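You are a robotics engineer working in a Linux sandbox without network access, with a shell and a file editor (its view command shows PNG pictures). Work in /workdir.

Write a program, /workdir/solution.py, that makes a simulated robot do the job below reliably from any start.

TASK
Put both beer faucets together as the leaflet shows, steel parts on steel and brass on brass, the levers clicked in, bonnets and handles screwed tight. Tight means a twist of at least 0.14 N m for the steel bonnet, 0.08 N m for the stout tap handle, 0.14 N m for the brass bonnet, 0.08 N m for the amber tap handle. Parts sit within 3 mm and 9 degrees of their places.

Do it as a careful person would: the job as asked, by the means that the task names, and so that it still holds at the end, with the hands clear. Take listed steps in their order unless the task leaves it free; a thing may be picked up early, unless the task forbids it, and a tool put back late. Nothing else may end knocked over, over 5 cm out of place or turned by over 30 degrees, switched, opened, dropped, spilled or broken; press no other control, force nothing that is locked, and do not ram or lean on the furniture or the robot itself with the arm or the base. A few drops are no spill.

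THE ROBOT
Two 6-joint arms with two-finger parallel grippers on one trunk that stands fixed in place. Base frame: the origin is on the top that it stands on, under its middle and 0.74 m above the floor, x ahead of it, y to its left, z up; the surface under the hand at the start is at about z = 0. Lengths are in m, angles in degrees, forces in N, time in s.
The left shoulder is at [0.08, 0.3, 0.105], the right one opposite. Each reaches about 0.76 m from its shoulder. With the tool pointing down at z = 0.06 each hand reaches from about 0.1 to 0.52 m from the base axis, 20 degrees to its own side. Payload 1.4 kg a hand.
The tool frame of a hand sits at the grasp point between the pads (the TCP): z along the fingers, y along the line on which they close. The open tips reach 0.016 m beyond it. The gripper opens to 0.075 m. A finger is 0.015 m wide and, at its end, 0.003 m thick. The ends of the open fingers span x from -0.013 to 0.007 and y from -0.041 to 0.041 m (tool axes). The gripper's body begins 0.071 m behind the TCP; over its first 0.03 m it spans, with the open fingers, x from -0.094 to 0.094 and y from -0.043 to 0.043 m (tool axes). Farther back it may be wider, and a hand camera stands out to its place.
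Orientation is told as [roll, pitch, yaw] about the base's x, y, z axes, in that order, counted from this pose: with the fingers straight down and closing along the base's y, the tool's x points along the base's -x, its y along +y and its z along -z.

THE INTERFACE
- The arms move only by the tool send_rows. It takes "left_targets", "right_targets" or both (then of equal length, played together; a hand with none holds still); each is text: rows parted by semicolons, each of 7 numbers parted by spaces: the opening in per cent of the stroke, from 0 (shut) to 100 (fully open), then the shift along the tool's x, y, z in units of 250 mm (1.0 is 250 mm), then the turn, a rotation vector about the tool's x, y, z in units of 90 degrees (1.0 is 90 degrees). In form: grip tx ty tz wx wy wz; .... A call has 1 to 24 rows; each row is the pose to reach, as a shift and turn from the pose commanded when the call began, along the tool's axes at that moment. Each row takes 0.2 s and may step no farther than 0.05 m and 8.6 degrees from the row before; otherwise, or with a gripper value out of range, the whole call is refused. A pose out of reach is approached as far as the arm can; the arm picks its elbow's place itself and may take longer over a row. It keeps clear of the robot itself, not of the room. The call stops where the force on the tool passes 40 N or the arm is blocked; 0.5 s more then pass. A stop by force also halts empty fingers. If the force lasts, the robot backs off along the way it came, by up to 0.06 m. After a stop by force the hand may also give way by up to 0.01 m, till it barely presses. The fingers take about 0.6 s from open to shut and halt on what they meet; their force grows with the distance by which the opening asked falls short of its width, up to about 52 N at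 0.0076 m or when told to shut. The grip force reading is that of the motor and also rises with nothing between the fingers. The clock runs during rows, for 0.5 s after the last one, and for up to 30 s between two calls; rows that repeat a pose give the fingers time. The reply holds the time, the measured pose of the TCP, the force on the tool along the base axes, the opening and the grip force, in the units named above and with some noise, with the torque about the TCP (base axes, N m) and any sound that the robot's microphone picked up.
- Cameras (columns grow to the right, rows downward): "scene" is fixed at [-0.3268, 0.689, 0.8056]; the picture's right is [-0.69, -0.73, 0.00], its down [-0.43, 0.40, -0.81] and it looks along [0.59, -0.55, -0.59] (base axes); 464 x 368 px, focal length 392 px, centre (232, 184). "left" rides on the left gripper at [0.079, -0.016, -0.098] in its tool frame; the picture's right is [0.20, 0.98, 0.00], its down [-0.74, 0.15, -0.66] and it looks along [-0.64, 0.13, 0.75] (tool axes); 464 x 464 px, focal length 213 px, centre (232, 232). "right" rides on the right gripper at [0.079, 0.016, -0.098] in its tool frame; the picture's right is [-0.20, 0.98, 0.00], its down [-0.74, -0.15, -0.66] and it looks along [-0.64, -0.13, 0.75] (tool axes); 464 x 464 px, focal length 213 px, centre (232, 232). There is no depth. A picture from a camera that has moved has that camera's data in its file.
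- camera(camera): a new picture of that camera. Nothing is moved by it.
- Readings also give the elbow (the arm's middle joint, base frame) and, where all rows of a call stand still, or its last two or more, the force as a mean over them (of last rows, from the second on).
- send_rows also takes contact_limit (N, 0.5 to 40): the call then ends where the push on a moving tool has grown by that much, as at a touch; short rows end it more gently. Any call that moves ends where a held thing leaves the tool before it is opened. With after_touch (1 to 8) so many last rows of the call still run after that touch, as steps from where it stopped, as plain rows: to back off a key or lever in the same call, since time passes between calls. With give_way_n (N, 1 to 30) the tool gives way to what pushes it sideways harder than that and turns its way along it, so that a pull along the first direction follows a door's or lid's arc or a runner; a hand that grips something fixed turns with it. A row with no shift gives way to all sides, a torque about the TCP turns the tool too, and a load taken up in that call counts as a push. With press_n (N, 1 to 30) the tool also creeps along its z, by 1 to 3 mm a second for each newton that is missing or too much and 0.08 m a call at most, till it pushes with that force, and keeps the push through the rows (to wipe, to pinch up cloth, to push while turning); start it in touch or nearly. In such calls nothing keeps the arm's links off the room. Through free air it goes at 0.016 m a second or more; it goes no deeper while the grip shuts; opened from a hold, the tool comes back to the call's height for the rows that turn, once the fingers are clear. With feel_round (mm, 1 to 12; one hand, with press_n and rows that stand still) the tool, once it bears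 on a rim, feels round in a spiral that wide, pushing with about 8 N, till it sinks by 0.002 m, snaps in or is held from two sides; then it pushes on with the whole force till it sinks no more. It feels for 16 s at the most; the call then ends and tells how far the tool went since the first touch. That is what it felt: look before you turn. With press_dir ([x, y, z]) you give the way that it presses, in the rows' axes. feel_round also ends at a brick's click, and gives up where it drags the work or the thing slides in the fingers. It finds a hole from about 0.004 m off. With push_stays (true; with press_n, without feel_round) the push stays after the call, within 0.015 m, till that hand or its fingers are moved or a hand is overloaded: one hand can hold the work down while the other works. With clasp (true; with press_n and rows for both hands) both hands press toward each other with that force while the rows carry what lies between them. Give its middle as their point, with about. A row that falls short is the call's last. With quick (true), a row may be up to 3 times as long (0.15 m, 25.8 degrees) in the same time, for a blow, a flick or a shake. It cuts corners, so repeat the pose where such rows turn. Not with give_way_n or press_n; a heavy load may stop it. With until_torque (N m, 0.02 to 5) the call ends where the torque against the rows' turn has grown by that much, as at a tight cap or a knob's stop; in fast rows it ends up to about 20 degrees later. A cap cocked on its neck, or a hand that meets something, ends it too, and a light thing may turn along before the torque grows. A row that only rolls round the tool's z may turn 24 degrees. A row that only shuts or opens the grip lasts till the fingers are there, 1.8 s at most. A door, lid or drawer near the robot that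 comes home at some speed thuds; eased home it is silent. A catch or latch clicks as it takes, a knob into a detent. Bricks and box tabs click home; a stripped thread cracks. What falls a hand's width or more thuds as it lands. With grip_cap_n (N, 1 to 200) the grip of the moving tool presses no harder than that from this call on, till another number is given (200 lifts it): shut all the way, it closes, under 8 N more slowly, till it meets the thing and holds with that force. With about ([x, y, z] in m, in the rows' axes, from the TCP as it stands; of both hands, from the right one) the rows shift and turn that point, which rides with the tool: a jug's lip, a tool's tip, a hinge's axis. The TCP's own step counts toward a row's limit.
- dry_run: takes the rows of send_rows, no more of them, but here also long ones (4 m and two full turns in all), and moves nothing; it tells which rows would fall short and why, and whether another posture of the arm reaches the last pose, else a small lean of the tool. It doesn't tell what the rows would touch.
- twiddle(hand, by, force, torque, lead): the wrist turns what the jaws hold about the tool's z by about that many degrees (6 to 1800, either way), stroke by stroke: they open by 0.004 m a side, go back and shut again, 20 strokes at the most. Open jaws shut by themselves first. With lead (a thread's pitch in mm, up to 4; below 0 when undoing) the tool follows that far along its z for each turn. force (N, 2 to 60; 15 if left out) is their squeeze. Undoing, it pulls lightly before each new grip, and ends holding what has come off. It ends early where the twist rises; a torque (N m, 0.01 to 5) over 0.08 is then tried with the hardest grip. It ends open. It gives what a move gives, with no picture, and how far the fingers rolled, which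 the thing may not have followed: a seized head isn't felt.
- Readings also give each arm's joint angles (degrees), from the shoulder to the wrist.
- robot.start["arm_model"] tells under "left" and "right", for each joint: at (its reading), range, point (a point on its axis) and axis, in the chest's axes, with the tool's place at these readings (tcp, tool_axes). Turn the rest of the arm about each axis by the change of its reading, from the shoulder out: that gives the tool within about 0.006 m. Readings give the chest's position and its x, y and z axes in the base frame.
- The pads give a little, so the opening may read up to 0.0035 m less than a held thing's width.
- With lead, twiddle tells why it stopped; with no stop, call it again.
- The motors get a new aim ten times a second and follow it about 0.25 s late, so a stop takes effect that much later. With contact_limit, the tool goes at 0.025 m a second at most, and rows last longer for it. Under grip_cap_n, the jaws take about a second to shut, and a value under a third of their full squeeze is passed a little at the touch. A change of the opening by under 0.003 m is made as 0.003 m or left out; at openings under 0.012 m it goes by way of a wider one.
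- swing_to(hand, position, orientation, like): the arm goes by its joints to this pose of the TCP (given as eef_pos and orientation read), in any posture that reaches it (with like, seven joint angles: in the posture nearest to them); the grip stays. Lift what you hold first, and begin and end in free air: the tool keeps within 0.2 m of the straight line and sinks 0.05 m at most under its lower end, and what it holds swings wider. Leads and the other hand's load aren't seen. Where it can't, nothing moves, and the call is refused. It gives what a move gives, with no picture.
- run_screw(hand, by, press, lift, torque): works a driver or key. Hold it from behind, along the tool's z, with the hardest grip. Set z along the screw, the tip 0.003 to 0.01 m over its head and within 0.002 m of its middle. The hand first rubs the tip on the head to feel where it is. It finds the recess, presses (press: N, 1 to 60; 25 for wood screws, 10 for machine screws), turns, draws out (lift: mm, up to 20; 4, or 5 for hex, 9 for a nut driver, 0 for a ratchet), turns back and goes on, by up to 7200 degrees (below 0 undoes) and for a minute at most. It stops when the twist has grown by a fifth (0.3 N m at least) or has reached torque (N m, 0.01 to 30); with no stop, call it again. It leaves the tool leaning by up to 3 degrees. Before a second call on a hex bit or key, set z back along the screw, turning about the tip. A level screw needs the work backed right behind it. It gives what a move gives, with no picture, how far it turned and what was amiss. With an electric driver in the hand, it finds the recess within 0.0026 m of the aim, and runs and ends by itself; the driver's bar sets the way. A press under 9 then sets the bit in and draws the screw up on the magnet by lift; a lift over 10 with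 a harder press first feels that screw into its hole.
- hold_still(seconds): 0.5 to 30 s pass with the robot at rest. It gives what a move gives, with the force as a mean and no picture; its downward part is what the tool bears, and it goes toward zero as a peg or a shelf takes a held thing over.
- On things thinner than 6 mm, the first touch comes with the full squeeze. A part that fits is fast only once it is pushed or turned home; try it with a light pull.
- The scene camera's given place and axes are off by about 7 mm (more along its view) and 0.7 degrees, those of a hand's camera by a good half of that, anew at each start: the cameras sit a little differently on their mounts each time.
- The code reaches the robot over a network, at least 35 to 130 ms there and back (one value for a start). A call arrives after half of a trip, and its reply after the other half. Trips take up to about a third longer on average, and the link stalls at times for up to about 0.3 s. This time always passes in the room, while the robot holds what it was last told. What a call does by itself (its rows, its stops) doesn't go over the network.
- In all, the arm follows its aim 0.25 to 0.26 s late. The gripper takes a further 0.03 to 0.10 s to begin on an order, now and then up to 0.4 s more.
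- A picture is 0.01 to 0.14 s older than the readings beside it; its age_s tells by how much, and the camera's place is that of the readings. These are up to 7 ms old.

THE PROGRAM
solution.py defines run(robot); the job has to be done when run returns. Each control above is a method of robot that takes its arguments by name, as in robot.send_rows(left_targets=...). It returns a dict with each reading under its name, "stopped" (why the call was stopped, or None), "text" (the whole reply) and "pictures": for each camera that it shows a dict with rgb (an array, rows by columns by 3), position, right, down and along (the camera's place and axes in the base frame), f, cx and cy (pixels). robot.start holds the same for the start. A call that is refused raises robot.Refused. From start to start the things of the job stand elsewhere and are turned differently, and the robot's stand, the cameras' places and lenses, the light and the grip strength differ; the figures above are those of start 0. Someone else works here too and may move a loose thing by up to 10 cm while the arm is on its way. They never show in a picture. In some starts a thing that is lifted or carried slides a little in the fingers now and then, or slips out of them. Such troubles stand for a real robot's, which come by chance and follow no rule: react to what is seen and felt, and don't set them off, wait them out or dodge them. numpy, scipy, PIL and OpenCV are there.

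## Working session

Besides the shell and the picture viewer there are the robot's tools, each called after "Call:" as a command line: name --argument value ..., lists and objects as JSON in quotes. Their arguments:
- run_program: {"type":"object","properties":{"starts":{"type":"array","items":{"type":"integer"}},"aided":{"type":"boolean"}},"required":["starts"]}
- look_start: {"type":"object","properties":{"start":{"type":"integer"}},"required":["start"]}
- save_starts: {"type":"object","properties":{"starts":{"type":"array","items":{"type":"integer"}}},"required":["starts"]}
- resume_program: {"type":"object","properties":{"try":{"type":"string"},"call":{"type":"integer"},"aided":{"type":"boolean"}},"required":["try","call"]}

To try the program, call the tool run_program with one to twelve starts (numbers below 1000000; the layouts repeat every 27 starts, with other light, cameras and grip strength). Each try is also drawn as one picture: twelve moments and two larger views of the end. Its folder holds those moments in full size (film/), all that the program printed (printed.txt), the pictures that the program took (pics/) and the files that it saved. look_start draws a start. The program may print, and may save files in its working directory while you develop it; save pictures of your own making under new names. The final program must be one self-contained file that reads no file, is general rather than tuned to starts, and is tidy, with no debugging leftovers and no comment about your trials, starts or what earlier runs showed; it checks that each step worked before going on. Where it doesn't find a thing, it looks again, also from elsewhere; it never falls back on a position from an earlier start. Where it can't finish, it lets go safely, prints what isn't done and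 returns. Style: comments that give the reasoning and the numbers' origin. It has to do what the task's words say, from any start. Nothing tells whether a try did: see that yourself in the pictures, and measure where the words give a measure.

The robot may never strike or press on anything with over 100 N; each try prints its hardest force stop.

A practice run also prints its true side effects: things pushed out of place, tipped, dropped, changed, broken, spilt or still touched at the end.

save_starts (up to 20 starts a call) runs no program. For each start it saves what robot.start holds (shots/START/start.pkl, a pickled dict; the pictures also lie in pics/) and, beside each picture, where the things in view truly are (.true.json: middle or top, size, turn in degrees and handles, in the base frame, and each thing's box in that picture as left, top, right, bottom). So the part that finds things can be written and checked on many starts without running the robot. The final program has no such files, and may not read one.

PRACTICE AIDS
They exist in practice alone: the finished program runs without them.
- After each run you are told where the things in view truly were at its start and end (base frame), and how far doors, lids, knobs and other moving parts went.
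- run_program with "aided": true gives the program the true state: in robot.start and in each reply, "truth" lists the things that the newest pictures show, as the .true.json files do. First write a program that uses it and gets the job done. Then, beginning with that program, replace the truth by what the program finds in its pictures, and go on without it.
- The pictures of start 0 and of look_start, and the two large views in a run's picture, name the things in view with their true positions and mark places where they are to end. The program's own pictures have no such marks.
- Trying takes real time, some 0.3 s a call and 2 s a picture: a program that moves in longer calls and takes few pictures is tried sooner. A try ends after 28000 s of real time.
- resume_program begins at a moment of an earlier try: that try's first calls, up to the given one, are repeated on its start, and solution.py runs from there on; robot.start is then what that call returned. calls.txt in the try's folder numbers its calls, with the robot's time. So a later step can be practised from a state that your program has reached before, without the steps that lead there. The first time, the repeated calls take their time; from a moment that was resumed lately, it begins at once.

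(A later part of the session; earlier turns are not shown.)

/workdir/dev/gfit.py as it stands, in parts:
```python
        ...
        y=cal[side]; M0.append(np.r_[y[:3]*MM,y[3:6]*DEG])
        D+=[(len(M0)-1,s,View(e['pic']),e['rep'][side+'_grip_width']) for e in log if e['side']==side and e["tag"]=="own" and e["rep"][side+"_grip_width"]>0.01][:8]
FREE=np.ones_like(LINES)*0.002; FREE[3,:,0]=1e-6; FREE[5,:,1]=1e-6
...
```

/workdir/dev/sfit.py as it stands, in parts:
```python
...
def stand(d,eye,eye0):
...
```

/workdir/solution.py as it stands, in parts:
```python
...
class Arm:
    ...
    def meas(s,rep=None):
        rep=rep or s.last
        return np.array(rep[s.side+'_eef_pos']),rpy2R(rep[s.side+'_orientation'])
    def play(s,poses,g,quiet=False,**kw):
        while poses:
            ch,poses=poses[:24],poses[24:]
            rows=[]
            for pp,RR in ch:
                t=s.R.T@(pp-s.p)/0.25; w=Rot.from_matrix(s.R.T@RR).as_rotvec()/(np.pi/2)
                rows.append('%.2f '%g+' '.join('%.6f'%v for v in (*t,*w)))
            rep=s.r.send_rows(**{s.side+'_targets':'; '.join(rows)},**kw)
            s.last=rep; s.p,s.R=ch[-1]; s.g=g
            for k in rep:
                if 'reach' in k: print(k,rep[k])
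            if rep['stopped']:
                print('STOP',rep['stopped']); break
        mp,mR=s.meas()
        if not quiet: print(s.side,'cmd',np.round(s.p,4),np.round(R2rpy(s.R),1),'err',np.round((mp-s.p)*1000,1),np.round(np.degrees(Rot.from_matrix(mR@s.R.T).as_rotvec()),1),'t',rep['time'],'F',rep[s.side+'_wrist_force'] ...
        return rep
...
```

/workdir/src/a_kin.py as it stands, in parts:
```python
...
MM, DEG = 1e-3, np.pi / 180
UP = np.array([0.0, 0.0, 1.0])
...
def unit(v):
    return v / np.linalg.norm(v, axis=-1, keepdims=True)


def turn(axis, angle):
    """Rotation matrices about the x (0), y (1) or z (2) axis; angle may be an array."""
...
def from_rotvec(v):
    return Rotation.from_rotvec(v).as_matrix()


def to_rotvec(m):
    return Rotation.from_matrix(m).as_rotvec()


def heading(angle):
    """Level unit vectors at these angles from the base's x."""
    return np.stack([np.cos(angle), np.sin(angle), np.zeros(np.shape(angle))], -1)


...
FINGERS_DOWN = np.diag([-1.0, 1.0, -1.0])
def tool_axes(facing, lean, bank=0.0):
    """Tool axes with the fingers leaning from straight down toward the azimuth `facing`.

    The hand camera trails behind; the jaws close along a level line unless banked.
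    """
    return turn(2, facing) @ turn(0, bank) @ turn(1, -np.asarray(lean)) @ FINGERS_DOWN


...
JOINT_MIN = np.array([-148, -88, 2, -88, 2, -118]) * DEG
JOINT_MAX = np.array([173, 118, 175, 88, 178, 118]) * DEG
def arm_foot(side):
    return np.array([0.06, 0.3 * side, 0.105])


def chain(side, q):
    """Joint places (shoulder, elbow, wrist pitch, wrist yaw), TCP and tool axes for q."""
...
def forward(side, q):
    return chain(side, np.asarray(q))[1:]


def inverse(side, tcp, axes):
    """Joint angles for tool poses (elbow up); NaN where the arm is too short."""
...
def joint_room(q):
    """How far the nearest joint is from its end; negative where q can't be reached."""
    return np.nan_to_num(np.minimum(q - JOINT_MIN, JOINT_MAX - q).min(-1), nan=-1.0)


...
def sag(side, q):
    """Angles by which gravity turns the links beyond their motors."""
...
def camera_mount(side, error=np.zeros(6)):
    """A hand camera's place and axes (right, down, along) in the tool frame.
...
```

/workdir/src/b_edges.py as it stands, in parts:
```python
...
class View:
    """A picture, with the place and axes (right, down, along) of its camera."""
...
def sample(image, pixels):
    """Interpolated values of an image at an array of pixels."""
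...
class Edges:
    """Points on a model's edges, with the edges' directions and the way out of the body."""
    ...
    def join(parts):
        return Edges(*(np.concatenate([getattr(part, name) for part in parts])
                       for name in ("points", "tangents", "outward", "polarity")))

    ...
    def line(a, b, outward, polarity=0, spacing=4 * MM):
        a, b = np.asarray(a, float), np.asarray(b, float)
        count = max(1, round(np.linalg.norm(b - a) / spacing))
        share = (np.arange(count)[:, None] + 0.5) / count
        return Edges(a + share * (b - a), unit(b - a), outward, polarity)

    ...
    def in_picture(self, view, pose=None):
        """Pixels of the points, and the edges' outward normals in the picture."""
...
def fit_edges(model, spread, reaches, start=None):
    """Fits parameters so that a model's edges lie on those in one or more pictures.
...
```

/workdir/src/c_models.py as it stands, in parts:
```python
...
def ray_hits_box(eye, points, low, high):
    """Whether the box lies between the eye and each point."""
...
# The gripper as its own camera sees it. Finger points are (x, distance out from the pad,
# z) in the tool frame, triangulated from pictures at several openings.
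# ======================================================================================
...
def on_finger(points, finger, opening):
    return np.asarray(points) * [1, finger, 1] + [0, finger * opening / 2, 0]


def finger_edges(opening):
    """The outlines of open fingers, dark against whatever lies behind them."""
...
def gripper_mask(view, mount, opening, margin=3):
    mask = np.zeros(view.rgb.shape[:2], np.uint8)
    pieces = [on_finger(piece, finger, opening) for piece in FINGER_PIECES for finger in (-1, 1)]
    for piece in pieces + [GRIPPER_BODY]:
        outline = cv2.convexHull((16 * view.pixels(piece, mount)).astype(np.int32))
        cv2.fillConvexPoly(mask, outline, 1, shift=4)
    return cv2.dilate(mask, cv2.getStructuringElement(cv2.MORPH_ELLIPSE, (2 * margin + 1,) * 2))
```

```bash
cd /workdir; sed -i 's/^JOINT_GIVE = .*/JOINT_GIVE = np.array([0.0, 0.05, 0.11, 0.5, 1.0, 0.0]) * DEG/' src/a_kin.py
cat >> src/c_models.py <<'E'


# ======================================================================================
# The faucet stand, in its own frame: origin under the middle of its plate, x from the
# spouts to the back, y toward the steel faucet. Measured from calibrated pictures.
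# ======================================================================================

PLATE = np.array([(-96.6, -134.5, 1.9), (96.6, 134.5, 4.4)]) * MM
TRAY = np.array([(-86.9, -104.5, 4.4), (8.3, 104.5, 12.5)]) * MM
TOWER = np.array([(14.6, -107.2, 4.4), (80.8, 107.2, 118.5)]) * MM
LABEL_MIDDLE, LABEL_HALF = np.array([48.0, 59.6, 121.3]) * MM, np.array([10.45, 32.55]) * MM
NECK_RIM = np.array([-41.6, 60.0, 129.6]) * MM
FAUCET_BOXES = np.array([[(-84, -14, 78), (15, 14, 108)], [(-88, -9, 45), (-68, 9, 90)],
                         [(-4, -19, 74), (15, 19, 112)]]) * MM


def stand_edges(eye):
    """The edges of the stand that show clearly from a point in its frame."""
    parts = []
    for (low, high), polarity, far_too in ((PLATE, 0, True), (TRAY, 1, True), (TOWER, 1, False)):
        for axis in (0, 1):
            for sign, wall in ((-1, low), (1, high)):
                # A slab's outline is its foot on the near side and its top on the far side.
                near = sign * (eye[axis] - wall[axis]) > 0
                a, b = low + 8 * MM, high - 8 * MM
                a[axis] = b[axis] = wall[axis]
                a[2] = b[2] = low[2] if near else high[2]
                if near or far_too:
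                    parts.append(Edges.line(a, b, sign * np.eye(3)[axis], polarity, 7 * MM))
    faces = [(axis, sign) for axis in (0, 1) for sign in (-1, 1)] + [(2, 1)]
    for n, (i, sign_i) in enumerate(faces):
        for j, sign_j in faces[n + 1:]:
            at_i, at_j = TOWER[int(sign_i > 0), i], TOWER[int(sign_j > 0), j]
            facing = np.array([sign_i * (eye[i] - at_i), sign_j * (eye[j] - at_j)])
            if i != j and facing.prod() < 0 and abs(facing).min() > 0.01:
                a, b = TOWER[0] + 8 * MM, TOWER[1] - 8 * MM
                a[i], a[j] = b[i], b[j] = at_i, at_j
                parts.append(Edges.line(a, b, sign_i * np.eye(3)[i] + sign_j * np.eye(3)[j], 1,
                                        7 * MM))
    for side in (-1, 1) if eye[2] > 0.15 else ():
        for across, along in (np.eye(3)[:2], np.eye(3)[1::-1]):
            for sign in (-1, 1):
                middle = LABEL_MIDDLE * [1, side, 1] + sign * across * (LABEL_HALF @ across[:2])
                reach = along * (LABEL_HALF @ along[:2] - 2 * MM)
                parts.append(Edges.line(middle - reach, middle + reach, sign * across, -1))
    edges = Edges.join(parts)
    hidden = ray_hits_box(eye, edges.points, TOWER[0] + 3 * MM, TOWER[1] - 3 * MM)
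    neck = np.array([(-56, -15, 100), (-27, 15, 132)]) * MM
    for side in (-1, 1):
        for low, high in [*FAUCET_BOXES, neck] + np.array([0, side * NECK_RIM[1], 0]):
            hidden |= ray_hits_box(eye, edges.points, low, high)
    return edges[~hidden]


# ======================================================================================
# Obstacles
# ======================================================================================

class Solid:
    """A box (3 half sizes) or a cylinder about its z (radius, half length), maybe padded."""

    def __init__(self, middle, half, axes=np.eye(3), pad=0.0):
        self.middle, self.half = np.asarray(middle, float), np.asarray(half, float)
        self.axes, self.pad = axes, pad

    @staticmethod
    def box(low, high):
        return Solid((np.asarray(low) + high) / 2, (np.asarray(high) - low) / 2)

    @staticmethod
    def rod(a, b, radius):
        a, b = np.asarray(a, float), np.asarray(b, float)
        return Solid((a + b) / 2, (radius, np.linalg.norm(b - a) / 2), axes_about(b - a))

    def moved(self, place, axes):
        return Solid(axes @ self.middle + place, self.half, axes @ self.axes, self.pad)

    def distance(self, points):
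        local = abs((points - self.middle) @ self.axes)
        if len(self.half) == 2:
            local = np.stack([np.hypot(local[..., 0], local[..., 1]), local[..., 2]], -1)
        beyond = local - self.half
        return (np.sqrt((np.maximum(beyond, 0)**2).sum(-1)) + np.minimum(beyond.max(-1), 0)
                - self.pad)


def axes_about(direction):
    """Some right-handed axes whose z is the given direction."""
    z = unit(np.asarray(direction, float))
    x = unit(np.cross(UP if abs(z[2]) < 0.9 else [0.0, 1.0, 0.0], z))
    return np.stack([x, np.cross(z, x), z], 1)


def stand_solids():
    solids = [Solid.box(PLATE[0] * [1, 1, 0], PLATE[1] + [0, 0, 3 * MM]), Solid.box(*TRAY),
              Solid.box(TOWER[0], TOWER[1] + [0, 0, 3 * MM])]
    for side in (-1, 1):
        solids += [Solid.box(*box) for box in FAUCET_BOXES + [0, side * NECK_RIM[1], 0]]
        rim = NECK_RIM * [1, side, 1]
        solids.append(Solid.rod(rim - 0.03 * UP, rim, 12 * MM))
    return solids


# The robot's own fixed parts: the mast between the arms, and each arm's foot and plate.
MAST = [Solid.rod((0, 0, 0), (0, 0, 0.075), 0.05), Solid.rod((0, 0, 0.05), (-0.1, 0, 0.65), 0.035)]
FEET = [Solid.rod(arm_foot(side) * [1, 1, 0], arm_foot(side) + 0.03 * UP, 0.055)
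        for side in (-1, 1)]


def hand_balls(side, opening):
    """Balls (x, y, z, radius in the tool frame) that cover the gripper and its camera."""
    finger = [(x, 1.5, 13.3, 1.7) for x in (4.3, 0.8, -2.7, -6)]
    finger += [(x, 2, 8, 2.2) for x in (3.8, -4, -10.5)] + [(x, 2.5, 1, 3) for x in (3, -6, -16)]
    finger += [(x, 3.5, -9, 4) for x in (2, -11, -24)] + [(x, 6, -22, 6.5) for x in (0, -18, -38)]
    finger += [(x, 9, -37, 10) for x in (-3, -28, -55)]
    finger += [(x, 13, -57, 14) for x in (-6, -32, -58, -82)]
    finger = np.array(finger) * MM
    balls = [np.c_[on_finger(finger[:, :3], sign, opening), finger[:, 3]] for sign in (-1, 1)]
    body = [(x, y, -84, 20) for x in (-10, -44, -78) for y in (-34, 0, 34)]
    body += [(-44, 0, z, 36) for z in (-115, -145)]
    body += [(87, -18 * side, -107, 24), (55, -12 * side, -128, 15), (20, -6 * side, -146, 15)]
    return np.concatenate(balls + [np.array(body) * MM])


def link_balls(side, q):
    """Places and radii of balls that cover the arm's links up to the wrist."""
    (shoulder, elbow, pitch, wrist), _, _ = chain(side, q)
    places = [shoulder + share * (elbow - shoulder) for share in (0.3, 0.5, 0.7, 1.0)]
    places += [elbow + share * (pitch - elbow) for share in (0.25, 0.5, 0.75, 1.0)] + [wrist]
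    return np.stack(places, -2), np.array([45, 45, 45, 60, 70, 55, 45, 48, 52]) * MM
E
cat > src/d_arm.py <<'E'


# ======================================================================================
# One arm: its calibrated model, its moves and its camera
# ======================================================================================

STROKE = 0.075
ROW_SHIFT, ROW_TURN = 0.04, 8 * DEG  # a little under the interface's limits for one row

# What self-calibration estimates for each arm, and how large each error may be: the
# camera's mount (shift, turn), the joints' zeros, the foot (shift, tilt), the links' give.
MOUNT, ZEROS, FOOT_SHIFT, FOOT_TILT, GIVE = (slice(0, 6), slice(6, 12), slice(12, 15),
                                             slice(15, 17), slice(17, 23))
ERROR_SPREAD = np.r_[[4 * MM] * 3, [0.4 * DEG] * 3, [2 * DEG] * 6, [1.5 * MM] * 3,
                     [0.35 * DEG] * 2, [0.15] * 6]
# Half the play in each gear: a link trails its motor by this much. What then remains
# unexplained in a single pose is JOINT_NOISE.
PLAY = np.array([0.125, 0.03, 0.02, 0.02, 0.045, 0.025]) * DEG
JOINT_NOISE = np.array([0.05, 0.03, 0.03, 0.035, 0.035, 0.03]) * DEG
# Friction holds a motor this far short of its aim.
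FRICTION = np.array([0.25, 0.42, 0.42, 0.36, 0.38, 0.25]) * DEG
# A swing that dies away leaves each joint in the middle of its friction band.
DITHER = np.array([1.2, -1.0, 0.85, -0.7, 0.6, -0.5, 0.4, -0.3, 0.2, 0.0]) * DEG


class Trouble(Exception):
    """A step went wrong; the caller may try again another way."""


def true_pose(side, motors, errors, trail=0.0):
    """Where the tool truly is at these motor angles."""
    q = motors + errors[ZEROS] + sag(side, motors) * (1 + errors[GIVE]) + trail
    tcp, axes = forward(side, q)
    tilt, foot = from_rotvec(np.r_[errors[FOOT_TILT], 0]), arm_foot(side) * [1, 1, 0]
    return (tcp - foot) @ tilt.T + foot + errors[FOOT_SHIFT], tilt @ axes


def true_camera(side, motors, errors, trail=0.0):
    tcp, axes = true_pose(side, motors, errors, trail)
    place, turned = camera_mount(side, errors[MOUNT])
    return tcp + axes @ place, axes @ turned


class Arm:
    def __init__(self, robot, side):
        self.robot, self.side = robot, side
        self.name = "left" if side > 0 else "right"
        self.errors = np.zeros(len(ERROR_SPREAD))
        self.trail = np.zeros(6)
        self.motors = None
        self.read(robot.start)
        self.aim = self.motors.copy()
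        self.opening = STROKE
        self.load = np.zeros((0, 4))  # balls that cover a held thing, in the tool frame

    def read(self, reply):
        told = Rotation.from_euler("xyz", reply[self.name + "_orientation"], degrees=True)
        motors = inverse(self.side, np.array(reply[self.name + "_eef_pos"], float),
                         told.as_matrix() @ FINGERS_DOWN)
        if not np.isfinite(motors).all():
            motors = np.delete(reply[self.name + "_joint angles"], 2) * DEG
        if self.motors is not None:
            self.trail = np.clip(self.trail - (motors - self.motors), -PLAY, PLAY)
        self.motors, self.reply = motors, reply
        self.width = reply[self.name + "_grip_width"]
        self.force = np.array(reply[self.name + "_wrist_force"], float)

    def pose(self):
        return true_pose(self.side, self.motors, self.errors, self.trail)

    def motors_for(self, tcp, axes):
        """Motor angles that truly bring the tool to these poses; NaN where out of reach."""
        tilt = from_rotvec(np.r_[self.errors[FOOT_TILT], 0])
        foot = arm_foot(self.side) * [1, 1, 0]
        q = inverse(self.side, (tcp - foot - self.errors[FOOT_SHIFT]) @ tilt + foot, tilt.T @ axes)
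        q = q - self.errors[ZEROS]
        return q - sag(self.side, q - sag(self.side, q)) * (1 + self.errors[GIVE])

    def play(self, aims, opening=None, **options):
        """Sends motor aims as rows, one each. Gives the reason for a stop, or None."""
        aims = np.atleast_2d(aims)
        if opening is not None:
            self.opening = opening
        for first in range(0, len(aims), 24):
            batch = aims[first:first + 24]
            origin, origin_axes = forward(self.side, self.aim)
            tcps, axes = forward(self.side, batch)
            rows = np.c_[np.full(len(batch), 100 * np.clip(self.opening / STROKE, 0, 1)),
                         (tcps - origin) @ origin_axes / 0.25,
                         to_rotvec(origin_axes.T @ axes) / (np.pi / 2)]
            text = "; ".join(" ".join(f"{value:.6f}" for value in row) for row in rows)
            try:
                reply = self.robot.send_rows(**{self.name + "_targets": text}, **options)
            except self.robot.Refused as refusal:
                raise Trouble(f"a move was refused ({refusal})") from refusal
            for aim in batch:
                # Follow each motor through its friction to know on which side the play lies.
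                motors = np.clip(self.motors, aim - FRICTION, aim + FRICTION)
                self.trail = np.clip(self.trail - (motors - self.motors), -PLAY, PLAY)
                self.motors = motors
            self.read(reply)
            fell_short = next((key for key in reply if "out of reach" in key), None)
            if reply["stopped"] or fell_short:
                self.aim = self.motors.copy()
                return reply["stopped"] or fell_short
            self.aim = batch[-1].copy()
        return None

    def follow(self, path, opening=None, pace=1.0, rest=1, **options):
        """Moves through these motor angles, in rows no longer than `pace` times the limit."""
        aims, last = [], self.aim
        for goal in np.atleast_2d(path):
            tcps, axes = forward(self.side, np.linspace(last, goal, 21))
            turns = np.linalg.norm(to_rotvec(axes[:-1].transpose(0, 2, 1) @ axes[1:]), axis=1)
            shifts = np.linalg.norm(np.diff(tcps, axis=0), axis=1)
            count = int(np.ceil(20 * max(shifts.max() / ROW_SHIFT, turns.max() / ROW_TURN) / pace))
            aims += list(np.linspace(last, goal, max(count, 1) + 1)[1:])
            last = goal
        return self.play(aims + [last] * rest, opening, **options)

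    def look(self):
        """A new picture of the hand camera, posed by the calibrated model."""
        return self.posed(self.robot.camera(camera=self.name)["pictures"][self.name])

    def posed(self, picture):
        view = View(picture)
        view.side, view.motors, view.trail = self.side, self.motors.copy(), self.trail.copy()
        view.opening = self.width
        return self.repose(view)

    def repose(self, view):
        view.place, view.axes = true_camera(self.side, view.motors, self.errors, view.trail)
        view.blocked = gripper_mask(view, camera_mount(self.side, self.errors[MOUNT]), view.opening)
        return view


# ======================================================================================
# The room: what stands where, and paths that keep clear of it
# ======================================================================================

class Room:
    def __init__(self, arms):
        self.arms = arms
        self.solids = {"robot": MAST + FEET}
        self.random = np.random.default_rng(0)

    def distance(self, points, ignore=(), beyond=0.05):
        """Distance of points from the nearest solid; exact only up to `beyond`."""
        flat = points.reshape(-1, 3)
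        nearest = np.full(len(flat), beyond + 0.1)
        for name, solids in self.solids.items():
            for solid in solids if name not in ignore else ():
                extent = (abs(solid.axes) @ solid.half[[0, -2, -1]]) + solid.pad + beyond
                near = np.flatnonzero(abs(flat[:, 0] - solid.middle[0]) < extent[0])
                near = near[(abs(flat[near, 1:] - solid.middle[1:]) < extent[1:]).all(1)]
                nearest[near] = np.minimum(nearest[near], solid.distance(flat[near]))
        return nearest.reshape(points.shape[:-1])

    def balls(self, arm, motors, opening=None, load=None):
        hand = hand_balls(arm.side, max(arm.opening, arm.width) if opening is None else opening)
        hand = np.concatenate([hand, arm.load if load is None else load])
        tcp, axes = true_pose(arm.side, motors, arm.errors)
        links, radii = link_balls(arm.side, motors)
        places = tcp[..., None, :] + hand[:, :3] @ axes.swapaxes(-1, -2)
        return np.concatenate([links, places], -2), np.r_[radii, hand[:, 3]]

    def clearance(self, arm, motors, opening=None, load=None, ignore=(), alone=False):
        """The least gap between the arm, with what it holds, and all else, for each posture."""
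        motors = np.atleast_2d(motors)
        gaps = np.full(len(motors), -1.0)
        usable = joint_room(motors) > 0.7 * DEG
        if not usable.any():
            return gaps
        places, radii = self.balls(arm, motors[usable], opening, load)
        # The upper arm's balls (the first four) stand on the foot, and are obstacles themselves.
        gap = np.minimum(self.distance(places[:, 4:], ignore, 0.09), places[:, 4:, 2]) - radii[4:]
        own = np.linalg.norm(places[:, 7:, None] - places[:, None, :4], axis=-1)
        gap = np.minimum(gap.min(1), (own - radii[7:, None] - radii[:4]).min((1, 2)))
        other = self.arms[-arm.side]
        theirs, their_radii = self.balls(other, other.motors)
        if alone:
            theirs, their_radii = theirs[:1], their_radii[:1]
        squares = ((places**2).sum(-1)[..., None] + (theirs**2).sum(-1) - 2 * places @ theirs.T)
        apart = (np.sqrt(np.maximum(squares, 0)) - their_radii).min(-1) - radii
        # The robot keeps its arms apart by itself, and would cut a move short to do so.
        gaps[usable] = np.minimum(gap, apart.min(1) - 0.015)
        return gaps

    def route(self, arm, goal, margin=0.015):
        """Way points in motor angles from the arm's place to the goal (RRT-Connect)."""
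        ends = np.array([arm.aim, goal])
        # An end that lies close to something may be left no closer than it is.
        end_gaps = np.minimum(self.clearance(arm, ends), margin) - 1.5 * MM

        def free(a, b):
            steps = np.linspace(a, b, int(abs(b - a).max() / (1.5 * DEG)) + 2)
            away = abs(steps[:, None] - ends).max(-1)
            needed = np.minimum(end_gaps + 0.05 * np.maximum(away - 2 * DEG, 0), margin).min(1)
            return all((self.clearance(arm, steps[k::4]) >= needed[k::4]).all()
                       for k in (2, 0, 1, 3) if k < len(steps))

        if free(*ends):
            return [goal]
        trees = [([end], [None]) for end in ends]
        low = np.maximum(np.minimum(ends.min(0), [-20 * DEG] * 6) - 25 * DEG, JOINT_MIN)
        high = np.minimum(ends.max(0) + 25 * DEG, JOINT_MAX)
        low[2:5] = np.maximum(ends.min(0)[2:5] - 45 * DEG, JOINT_MIN[2:5])
        for attempt in range(1500):
            target = self.random.uniform(low, high)
            reached = []
            for nodes, parents in trees if attempt % 2 else trees[::-1]:
                nearest = int(np.linalg.norm(np.array(nodes) - target, axis=1).argmin())
                if not reached:
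                    way = target - nodes[nearest]
                    stride = self.random.uniform(5, 30) * DEG
                    target = nodes[nearest] + way * min(1, stride / abs(way).max())
                if not free(nodes[nearest], target):
                    break
                nodes.append(target)
                parents.append(nearest)
                reached.append(target)
            if len(reached) == 2:
                break
        else:
            raise Trouble("no free way for the arm")
        halves = []
        for nodes, parents in trees:
            at, half = len(nodes) - 1, []
            while at is not None:
                half.append(nodes[at])
                at = parents[at]
            halves.append(half)
        path, short = halves[0][::-1] + halves[1][1:], []
        while len(path) > 1:
            skip = next(k for k in range(len(path) - 1, 0, -1) if k == 1 or free(path[0], path[k]))
            path = path[skip:]
            short.append(path[0])
        return short

    def travel(self, arm, goal, opening=None, pace=1.0):
        if opening is not None:
            arm.opening = opening
        stop = arm.follow(self.route(arm, goal), pace=pace)
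        if stop:
            raise Trouble(f"the {arm.name} arm was stopped on its way: {stop}")

    def viewpoints(self, arm, target, distances, slants, count=4000, margin=0.02, spot=(232, 110)):
        """Free postures from which the hand camera has the target near a pixel clear of the jaws.

        Gives motor angles, camera places and the rays' slants from straight down.
        """
        facing = self.random.uniform(-np.pi, np.pi, count)
        slant = self.random.uniform(*slants, count)
        rays = heading(facing) * np.sin(slant)[:, None] - UP * np.cos(slant)[:, None]
        eyes = target - rays * self.random.uniform(*distances, (count, 1))
        place, turned = camera_mount(arm.side, arm.errors[MOUNT])
        in_tool = axes_about(turned @ [(spot[0] - 232) / 213, (spot[1] - 232) / 213, 1])
        spin = self.random.uniform(-np.pi, np.pi, count)
        axes = turn(2, facing) @ turn(1, np.pi - slant) @ turn(2, spin) @ in_tool.T
        motors = arm.motors_for(eyes - axes @ place, axes)
        keep = np.flatnonzero((joint_room(motors) > 4 * DEG) & (abs(motors[:, 4] - np.pi / 2) < 1.15))
        keep = keep[:300]
        keep = keep[self.clearance(arm, motors[keep]) > margin]
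        return motors[keep], eyes[keep], slant[keep]
E
cat > src/e_calib.py <<'E'


# ======================================================================================
# Self-calibration. The readings are off by degrees, the fits allow half a millimetre. So
# each hand camera measures its own mount on the fingers, and its arm's errors on the stand.
# ======================================================================================

STAND_GUESS = np.array([0.27, 0.0, 0.0])  # x, y, yaw: midway between the arms
STAND_SPREAD = np.array([0.1, 0.1, 20 * DEG])


def stand_frame(stand):
    return np.array([stand[0], stand[1], 0.0]), turn(2, stand[2])


def nudged(pose, twist, pivot):
    """A pose turned about the pivot by twist[3:] and shifted by twist[:3]."""
    turned = from_rotvec(twist[3:])
    return pivot + turned @ (pose[0] - pivot) + twist[:3], turned @ pose[1]


def twist_between(a, b, pivot):
    turned = b[1] @ a[1].T
    return np.r_[b[0] - pivot - turned @ (a[0] - pivot), to_rotvec(turned)]


def fit_mount(side, views, start=None):
    """The camera's mount error, from the open fingers' outlines in these pictures."""
    edges = finger_edges(STROKE)
    views = [copy.copy(view) for view in views]
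    for view in views:
        view.blocked = np.zeros_like(view.blocked)
    if start is None:
        steps = np.arange(-13, 13.1, 1.3) * MM
        shifts = np.stack(np.meshgrid(steps, steps, steps), -1).reshape(-1, 1, 3)
        merit = 0
        for view in views:
            normals = edges.in_picture(view, camera_mount(side))[1]
            pixels = view.pixels(edges.points - shifts, camera_mount(side))
            grey = view.rgb.mean(-1)
            step = sample(grey, pixels + 2 * normals) - sample(grey, pixels - 2 * normals)
            merit = merit + np.clip(step, -25, 25).sum(1)
        start = np.r_[shifts[merit.argmax(), 0], 0, 0, 0]

    def model(x):
        return [(view, camera_mount(side, x), edges,
                 lambda y, view=view: view.pixels(edges.points, camera_mount(side, y)))
                for view in views]

    return fit_edges(model, ERROR_SPREAD[MOUNT], [3, 2, 1.5], start)


def find_labels(view):
    """The stand's pose that puts its two white labels on bright patches framed by dark."""
    inner = np.array([(x, y, 0) for x in (-7, 7) for y in (-24, -8, 8, 24)]) * MM
    outer = np.array([(x, y, 0) for x in (-19, 19) for y in (-24, -8, 8, 24)]
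                     + [(0, -43, 0), (0, 43, 0)]) * MM
    xs, ys = np.arange(-0.1, 0.1, 3 * MM), np.arange(-0.13, 0.13, 4 * MM)
    places = np.stack(np.meshgrid(xs, ys, [0]), -1).reshape(-1, 1, 3) + STAND_GUESS * [1, 1, 0]
    grey = cv2.GaussianBlur(view.rgb.mean(-1), (0, 0), 1)
    best = (-np.inf, None)
    for yaw in np.arange(-24, 25, 3) * DEG:
        merit = np.inf
        for side in (-1, 1):
            bright, dark = (sample(grey, view.pixels(
                places + (points + LABEL_MIDDLE * [1, side, 1]) @ turn(2, yaw).T))
                for points in (inner, outer))
            merit = np.minimum(merit, bright.mean(1) - dark.mean(1) - dark.std(1) - bright.std(1))
        best = max(best, (merit.max(), (*places[merit.argmax(), 0, :2], yaw)))
    return np.array(best[1])


class Calibration:
    PIVOT = np.array([0.0, 0.0, 0.1])

    def __init__(self, arms):
        self.arms = arms
        self.stand = STAND_GUESS.copy()
        self.sightings = []
        self.mounts = {}

    def in_stand(self, pose, stand):
        place, axes = stand_frame(stand)
        return (pose[0] - place) @ axes, axes.T @ pose[1]

    def joint_twists(self, view, errors):
        """How the camera moves in the stand's frame with each joint, as 6 columns."""
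        poses = [self.in_stand(true_camera(view.side, view.motors + step, errors), self.stand)
                 for step in 1e-5 * np.eye(7, 6, -1)]
        return np.stack([twist_between(poses[0], pose, self.PIVOT) for pose in poses[1:]], 1) / 1e-5

    def sight(self, view, rough=False, reaches=(7, 5, 3, 2, 1.5)):
        """Fits the camera's pose to the stand's edges and keeps it if it fits well."""
        guess = self.in_stand((view.place, view.axes), find_labels(view) if rough else self.stand)

        def model(x):
            pose = nudged(guess, x, self.PIVOT)
            edges = stand_edges(pose[0])
            return [(view, pose, edges,
                     lambda y: view.pixels(edges.points, nudged(guess, y, self.PIVOT)))]

        spread = [8 * MM] * 3 + [3 * DEG] * 3 if rough else [4 * MM] * 3 + [1 * DEG] * 3
        fit = fit_edges(model, spread, (14, 10, 10) + reaches if rough else reaches)
        good = fit.share > 0.6 and fit.count > 60
        if good:
            self.sightings.append((view, nudged(guess, fit.x, self.PIVOT), fit.information))
        return good

    def solve(self):
        """Finds the stand's pose and both arms' errors from all that was seen so far."""
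        sides = (1, -1)
        weights = []
        for view, _, information in self.sightings:
            noise = self.joint_twists(view, self.arms[view.side].errors) * JOINT_NOISE
            variance = np.linalg.inv(information + np.eye(6)) + noise @ noise.T
            weights.append(np.linalg.cholesky(np.linalg.inv(variance)).T)
        spread = np.r_[STAND_SPREAD, ERROR_SPREAD, ERROR_SPREAD]
        prior = np.r_[STAND_GUESS, np.zeros(2 * len(ERROR_SPREAD))]

        def misfits(scaled):
            x = prior + scaled * spread
            errors = dict(zip(sides, x[3:].reshape(2, -1)))
            out = [scaled]
            for side in sides:
                mine = [k for k, seen in enumerate(self.sightings) if seen[0].side == side]
                if side in self.mounts:
                    mount, weight = self.mounts[side]
                    out.append(weight @ (errors[side][MOUNT] - mount))
                if mine:
                    views = [self.sightings[k][0] for k in mine]
                    cameras = true_camera(side, np.array([view.motors for view in views]),
                                          errors[side], np.array([view.trail for view in views]))
                    for k, camera in zip(mine, zip(*cameras)):
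                        out.append(weights[k] @ twist_between(
                            self.sightings[k][1], self.in_stand(camera, x[:3]), self.PIVOT))
            return np.concatenate(out)

        now = np.r_[self.stand, self.arms[1].errors, self.arms[-1].errors]
        found = least_squares(misfits, (now - prior) / spread, loss="soft_l1", f_scale=2,
                              max_nfev=12)
        x = prior + found.x * spread
        self.stand = x[:3]
        for side, errors in zip(sides, x[3:].reshape(2, -1)):
            self.arms[side].errors = errors
        return found

    def measure_mount(self, arm, views):
        known = self.mounts.get(arm.side)
        fit = fit_mount(arm.side, views, known and known[0])
        if fit.share < 0.5:
            return False
        # All pictures show the same outline, so more of them don't beat the model's own error.
        variance = np.linalg.inv(fit.information + np.diag(ERROR_SPREAD[MOUNT]**-2))
        variance += np.diag([0.1 * MM] * 3 + [0] * 3)**2
        self.mounts[arm.side] = fit.x, np.linalg.cholesky(np.linalg.inv(variance)).T
        if known is None:
            arm.errors[MOUNT] = fit.x
        return True
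E
sed -i '1i import copy\n' src/a_kin.py
cat > dev/t_cal.py <<'E'

def calibrate(job):
    arms,room,cal=job.arms,job.room,job.cal
    room.solids['stand']=[Solid.box((0.13,-0.21,0),(0.42,0.21,0.135))]
    room.solids['cards']=[Solid.box((0.45,-0.7,0),(0.8,0.7,0.3))]
    job.views=[]
    for arm in arms.values():
        views=[arm.posed(job.robot.start['pictures'][arm.name])]
        cal.measure_mount(arm,views)
        arm.follow([arm.motors_for(np.array([0.33,0.3*arm.side,0.15]),tool_axes(0,10*DEG))])
    for arm in arms.values():
        used=[]; views=[]; good=0
        while good<12 and len(used)<20:
            place,axes=stand_frame(cal.stand)
            if good==0:
                motors,eyes,sl=room.viewpoints(arm,np.array([0.3,0,0.1]),(0.28,0.33),(25*DEG,55*DEG),margin=0.03)
                k=np.argmin(abs(motors-arm.motors).max(1)+5*(eyes[:,2]<0.28))
            else:
                motors,eyes,sl=room.viewpoints(arm,place+0.07*UP,(0.17,0.30),(10*DEG,60*DEG))
                d=np.linalg.norm(motors[:,None]-np.array(used),axis=-1).min(1)
                k=np.argmax(np.minimum(d,(0.5 if good<3 else 9))-0.25*abs(motors-arm.motors).max(1))
            room.travel(arm,motors[k]); used.append(motors[k])
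            v=arm.look(); views.append(v)
            ok=cal.sight(v,rough=good==0,reaches=(10,7,5,3,2,1.5) if good<4 else (4,3,2,1.5))
            if ok:
                good+=1; f=cal.solve()
                room.solids['stand']=[s.moved(*stand_frame(cal.stand)) for s in stand_solids()]
            if len(views) in (3,): cal.measure_mount(arm,views)
        cal.measure_mount(arm,views); f=cal.solve(); job.views+=views
        print(arm.name,good,len(used),'cost %.0f/%d'%(2*f.cost,len(f.fun)-49))
        room.travel(arm,arm.motors_for(np.array([0.28,0.36*arm.side,0.2]),tool_axes(0.2*arm.side,30*DEG)))
    print('stand',cal.stand/[MM,MM,DEG])
    for arm in arms.values(): print((arm.errors/np.r_[[MM]*3,[DEG]*9,[MM]*3,[DEG]*2,[1]*6])[:17])
class Job: pass
def setup(robot):
    np.set_printoptions(precision=2,suppress=True,linewidth=200)
    job=Job(); job.robot=robot; job.arms={s:Arm(robot,s) for s in (1,-1)}; job.room=Room(job.arms); job.cal=Calibration(job.arms)
    return job
E
cat > dev/t1.py <<'E'
def run(robot):
    import pickle,time
    t=time.time(); job=setup(robot); calibrate(job); print(time.time()-t,time.process_time())
    pickle.dump(([(v.__dict__,p,i) for v,p,i in job.cal.sightings],[v.__dict__ for v in job.views],job.cal.stand,{s:a.errors for s,a in job.arms.items()},job.cal.mounts),open('cal.pkl','wb'))
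E
cat src/[a-e]_*.py dev/t_cal.py dev/t1.py > solution.py; python3 -c "import solution"
```

```text
(no output)
```

Call:
run_program --starts '[1,6,0]' --aided true

```text
start 1: the program ran to its end; ended at 102 s after 53 calls; force stops 0; side effects: none; picture: runs/009_start1/film.png
truly, at the start (base frame, m): lever seat middle [0.424, 0.169, 0.005], turned 100.0 degrees; steel collar middle [0.44, 0.054, 0.007], turned 103.0 degrees; lever seat middle [0.482, -0.186, 0.005], turned 127.0 degrees; bearing cup middle [0.5, -0.296, 0.006], turned 45.0 degrees; steel bonnet middle [0.133, -0.151, 0.009], turned 83.0 degrees; stout tap handle middle [0.147, 0.002, 0.013], turned 138.0 degrees; brass lever middle [0.217, 0.132, 0.007], turned 0.0 degrees; brass bonnet middle [0.28, 0.133, 0.009], turned 102.0 degrees; amber tap handle middle [0.332, -0.225, 0.011], turned -107.0 degrees; drying board middle [0.36, -0.305, 0.014], turned -90.0 degrees; drying board middle [0.36, 0.205, 0.014], turned -90.0 degrees; leaflet middle [0.597, 0.315, 0.133], turned -78.0 degrees; faucet parts card middle [0.614, -0.28, 0.142], turned -89.0 degrees
truly, at the end (base frame, m): lever seat middle [0.424, 0.169, 0.005], turned 100.0 degrees; lever seat middle [0.482, -0.186, 0.005], turned 127.0 degrees; bearing cup middle [0.5, -0.296, 0.006], turned 45.0 degrees; steel bonnet middle [0.133, -0.151, 0.009], turned 83.0 degrees; stout tap handle middle [0.147, 0.002, 0.013], turned 138.0 degrees; brass lever middle [0.217, 0.132, 0.007], turned 0.0 degrees; brass bonnet middle [0.28, 0.133, 0.009], turned 102.0 degrees; amber tap handle middle [0.332, -0.225, 0.011], turned -107.0 degrees; drying board middle [0.36, -0.305, 0.014], turned -90.0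 degrees; drying board middle [0.36, 0.205, 0.014], turned -90.0 degrees; leaflet middle [0.597, 0.315, 0.133], turned -78.0 degrees; faucet parts card middle [0.614, -0.28, 0.142], turned -89.0 degrees
left 12 12 cost 158/84
right 12 12 cost 452/156
stand [275.3  -45.84   0.15]
[ 4.05 -2.54 -1.3  -0.16 -0.71  0.29 -0.41  0.67 -0.81  0.88 -0.26 -2.74  0.01  1.14 -2.37  0.   -0.81]
[ 3.25  3.19 -0.47  0.04 -0.01  0.33 -0.2  -0.04 -0.53  0.01 -1.87  2.29 -0.01 -1.13 -0.92 -0.33 -0.3 ]
46.159645080566406 10.06376109

start 6: the program ran to its end; ended at 104 s after 54 calls; force stops 0; side effects: none; picture: runs/009_start6/film.png
truly, at the start (base frame, m): lever seat middle [0.458, -0.087, 0.005], turned 75.0 degrees; bearing cup middle [0.254, 0.275, 0.006], turned -152.0 degrees; steel collar middle [0.131, 0.065, 0.007], turned 46.0 degrees; lever seat middle [0.282, -0.368, 0.005], turned -5.0 degrees; brass collar middle [0.161, -0.055, 0.007], turned 51.0 degrees; steel lever middle [0.264, -0.297, 0.007], turned -87.0 degrees; steel bonnet middle [0.102, -0.132, 0.009], turned -155.0 degrees; stout tap handle middle [0.175, 0.166, 0.011], turned -110.0 degrees; brass lever middle [0.333, 0.333, 0.007], turned -145.0 degrees; amber tap handle middle [0.341, -0.22, 0.012], turned -60.0 degrees; drying board middle [0.36, -0.305, 0.014], turned -90.0 degrees; faucet parts card middle [0.522, -0.361, 0.142], turned -106.0 degrees; drying board middle [0.36, 0.205, 0.014], turned -90.0 degrees; leaflet middle [0.568, 0.226, 0.133], turned -83.0 degrees
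truly, at the end (base frame, m): lever seat middle [0.458, -0.087, 0.005], turned 75.0 degrees; bearing cup middle [0.254, 0.275, 0.006], turned -152.0 degrees; steel collar middle [0.131, 0.065, 0.007], turned 46.0 degrees; lever seat middle [0.282, -0.368, 0.005], turned -5.0 degrees; bearing cup middle [0.256, -0.453, 0.006], turned 162.0 degrees; brass collar middle [0.161, -0.055, 0.007], turned 51.0 degrees; steel lever middle [0.264, -0.297, 0.007], turned -87.0 degrees; steel bonnet middle [0.102, -0.132, 0.009], turned -155.0 degrees; brass bonnet middle [0.161, 0.228, 0.009], turned -128.0 degrees; amber tap handle middle [0.341, -0.22, 0.012], turned -60.0 degrees; drying board middle [0.36, -0.305, 0.014], turned -90.0 degrees; faucet parts card middle [0.522, -0.361, 0.142], turned -106.0 degrees; drying board middle [0.36, 0.205, 0.014], turned -90.0 degrees; leaflet middle [0.568, 0.226, 0.133], turned -83.0 degrees
left 12 12 cost 221/84
right 12 12 cost 494/156
stand [273.86 -54.73  -1.68]
[ 2.51  1.22 -1.66 -0.14  0.11  0.29  1.78 -0.49  0.27 -2.5   0.26  0.15 -0.21  1.37  1.3   0.09 -0.12]
[ 4.86  4.58 -7.89  0.21 -0.33  0.09 -2.47 -0.62 -0.52  2.58 -2.23  2.34  0.21 -1.35 -3.72 -0.08 -0.04]
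47.12488007545471 10.078450427

start 0: the program ran to its end; ended at 116 s after 60 calls; force stops 0; side effects: none; picture: runs/009_start0/film.png
truly, at the start (base frame, m): bearing cup middle [0.45, 0.145, 0.006], turned -171.0 degrees; lever seat middle [0.326, -0.376, 0.005], turned -149.0 degrees; steel lever middle [0.339, -0.099, 0.009], turned -74.0 degrees; steel bonnet middle [0.179, -0.209, 0.009], turned 149.0 degrees; stout tap handle middle [0.168, 0.202, 0.012], turned -19.0 degrees; brass lever middle [0.295, 0.218, 0.007], turned -65.0 degrees; brass bonnet middle [0.394, 0.18, 0.009], turned -73.0 degrees; amber tap handle middle [0.402, -0.305, 0.011], turned -30.0 degrees; drying board middle [0.36, 0.305, 0.014], turned -90.0 degrees; drying board middle [0.338, -0.228, 0.014], turned -76.0 degrees; faucet parts card middle [0.581, -0.264, 0.142], turned -99.0 degrees; leaflet middle [0.597, 0.41, 0.133], turned -77.0 degrees
truly, at the end (base frame, m): lever seat middle [0.099, -0.003, 0.005], turned -157.0 degrees; bearing cup middle [0.45, 0.145, 0.006], turned -171.0 degrees; lever seat middle [0.326, -0.376, 0.005], turned -149.0 degrees; steel bonnet middle [0.179, -0.209, 0.009], turned 149.0 degrees; stout tap handle middle [0.168, 0.202, 0.012], turned -19.0 degrees; brass lever middle [0.295, 0.218, 0.007], turned -65.0 degrees; brass bonnet middle [0.394, 0.18, 0.009], turned -73.0 degrees; amber tap handle middle [0.402, -0.305, 0.011], turned -30.0 degrees; drying board middle [0.36, 0.305, 0.014], turned -90.0 degrees; drying board middle [0.338, -0.228, 0.014], turned -76.0 degrees; faucet parts card middle [0.581, -0.264, 0.142], turned -99.0 degrees; leaflet middle [0.597, 0.41, 0.133], turned -77.0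 degrees
left 12 13 cost 204/84
right 12 12 cost 430/156
stand [281.8   49.63  -0.29]
[-2.06  0.72 -3.36  0.16  0.14 -0.04  0.3   0.1   0.4  -2.64  0.77 -2.95 -0.02 -3.33  0.69  0.14 -1.01]
[ 0.1  -2.32  2.68  0.34  0.21  0.02 -0.09 -0.01 -0.22 -0.96  1.29 -0.74  0.01  3.29  0.07  0.02 -0.46]
50.84631371498108 10.312742358
```

```bash
cd /workdir; ls; wc -l src/*.py dev/*.py; ls runs
```

```text
dev
pics
runs
shots
solution.py
src
start0
tmp
  150 src/a_kin.py
  159 src/b_edges.py
  187 src/c_models.py
  264 src/d_arm.py
  158 src/e_calib.py
    6 dev/an1.py
   83 dev/base0.py
   41 dev/errfit.py
   22 dev/g1.py
   46 dev/gfit.py
   42 dev/kba.py
   38 dev/kin.py
   21 dev/mont.py
   15 dev/ortho.py
   19 dev/plot.py
   75 dev/sfit.py
   51 dev/sfit2.py
   70 dev/sfm.py
    4 dev/t1.py
   38 dev/t_cal.py
 1489 total
002_start1
003_start1
004_start1
005_start1
005_start2
005_start6
006_start2
007_start2
008_start1
008_start2
008_start6
009_start0
009_start1
009_start6
```

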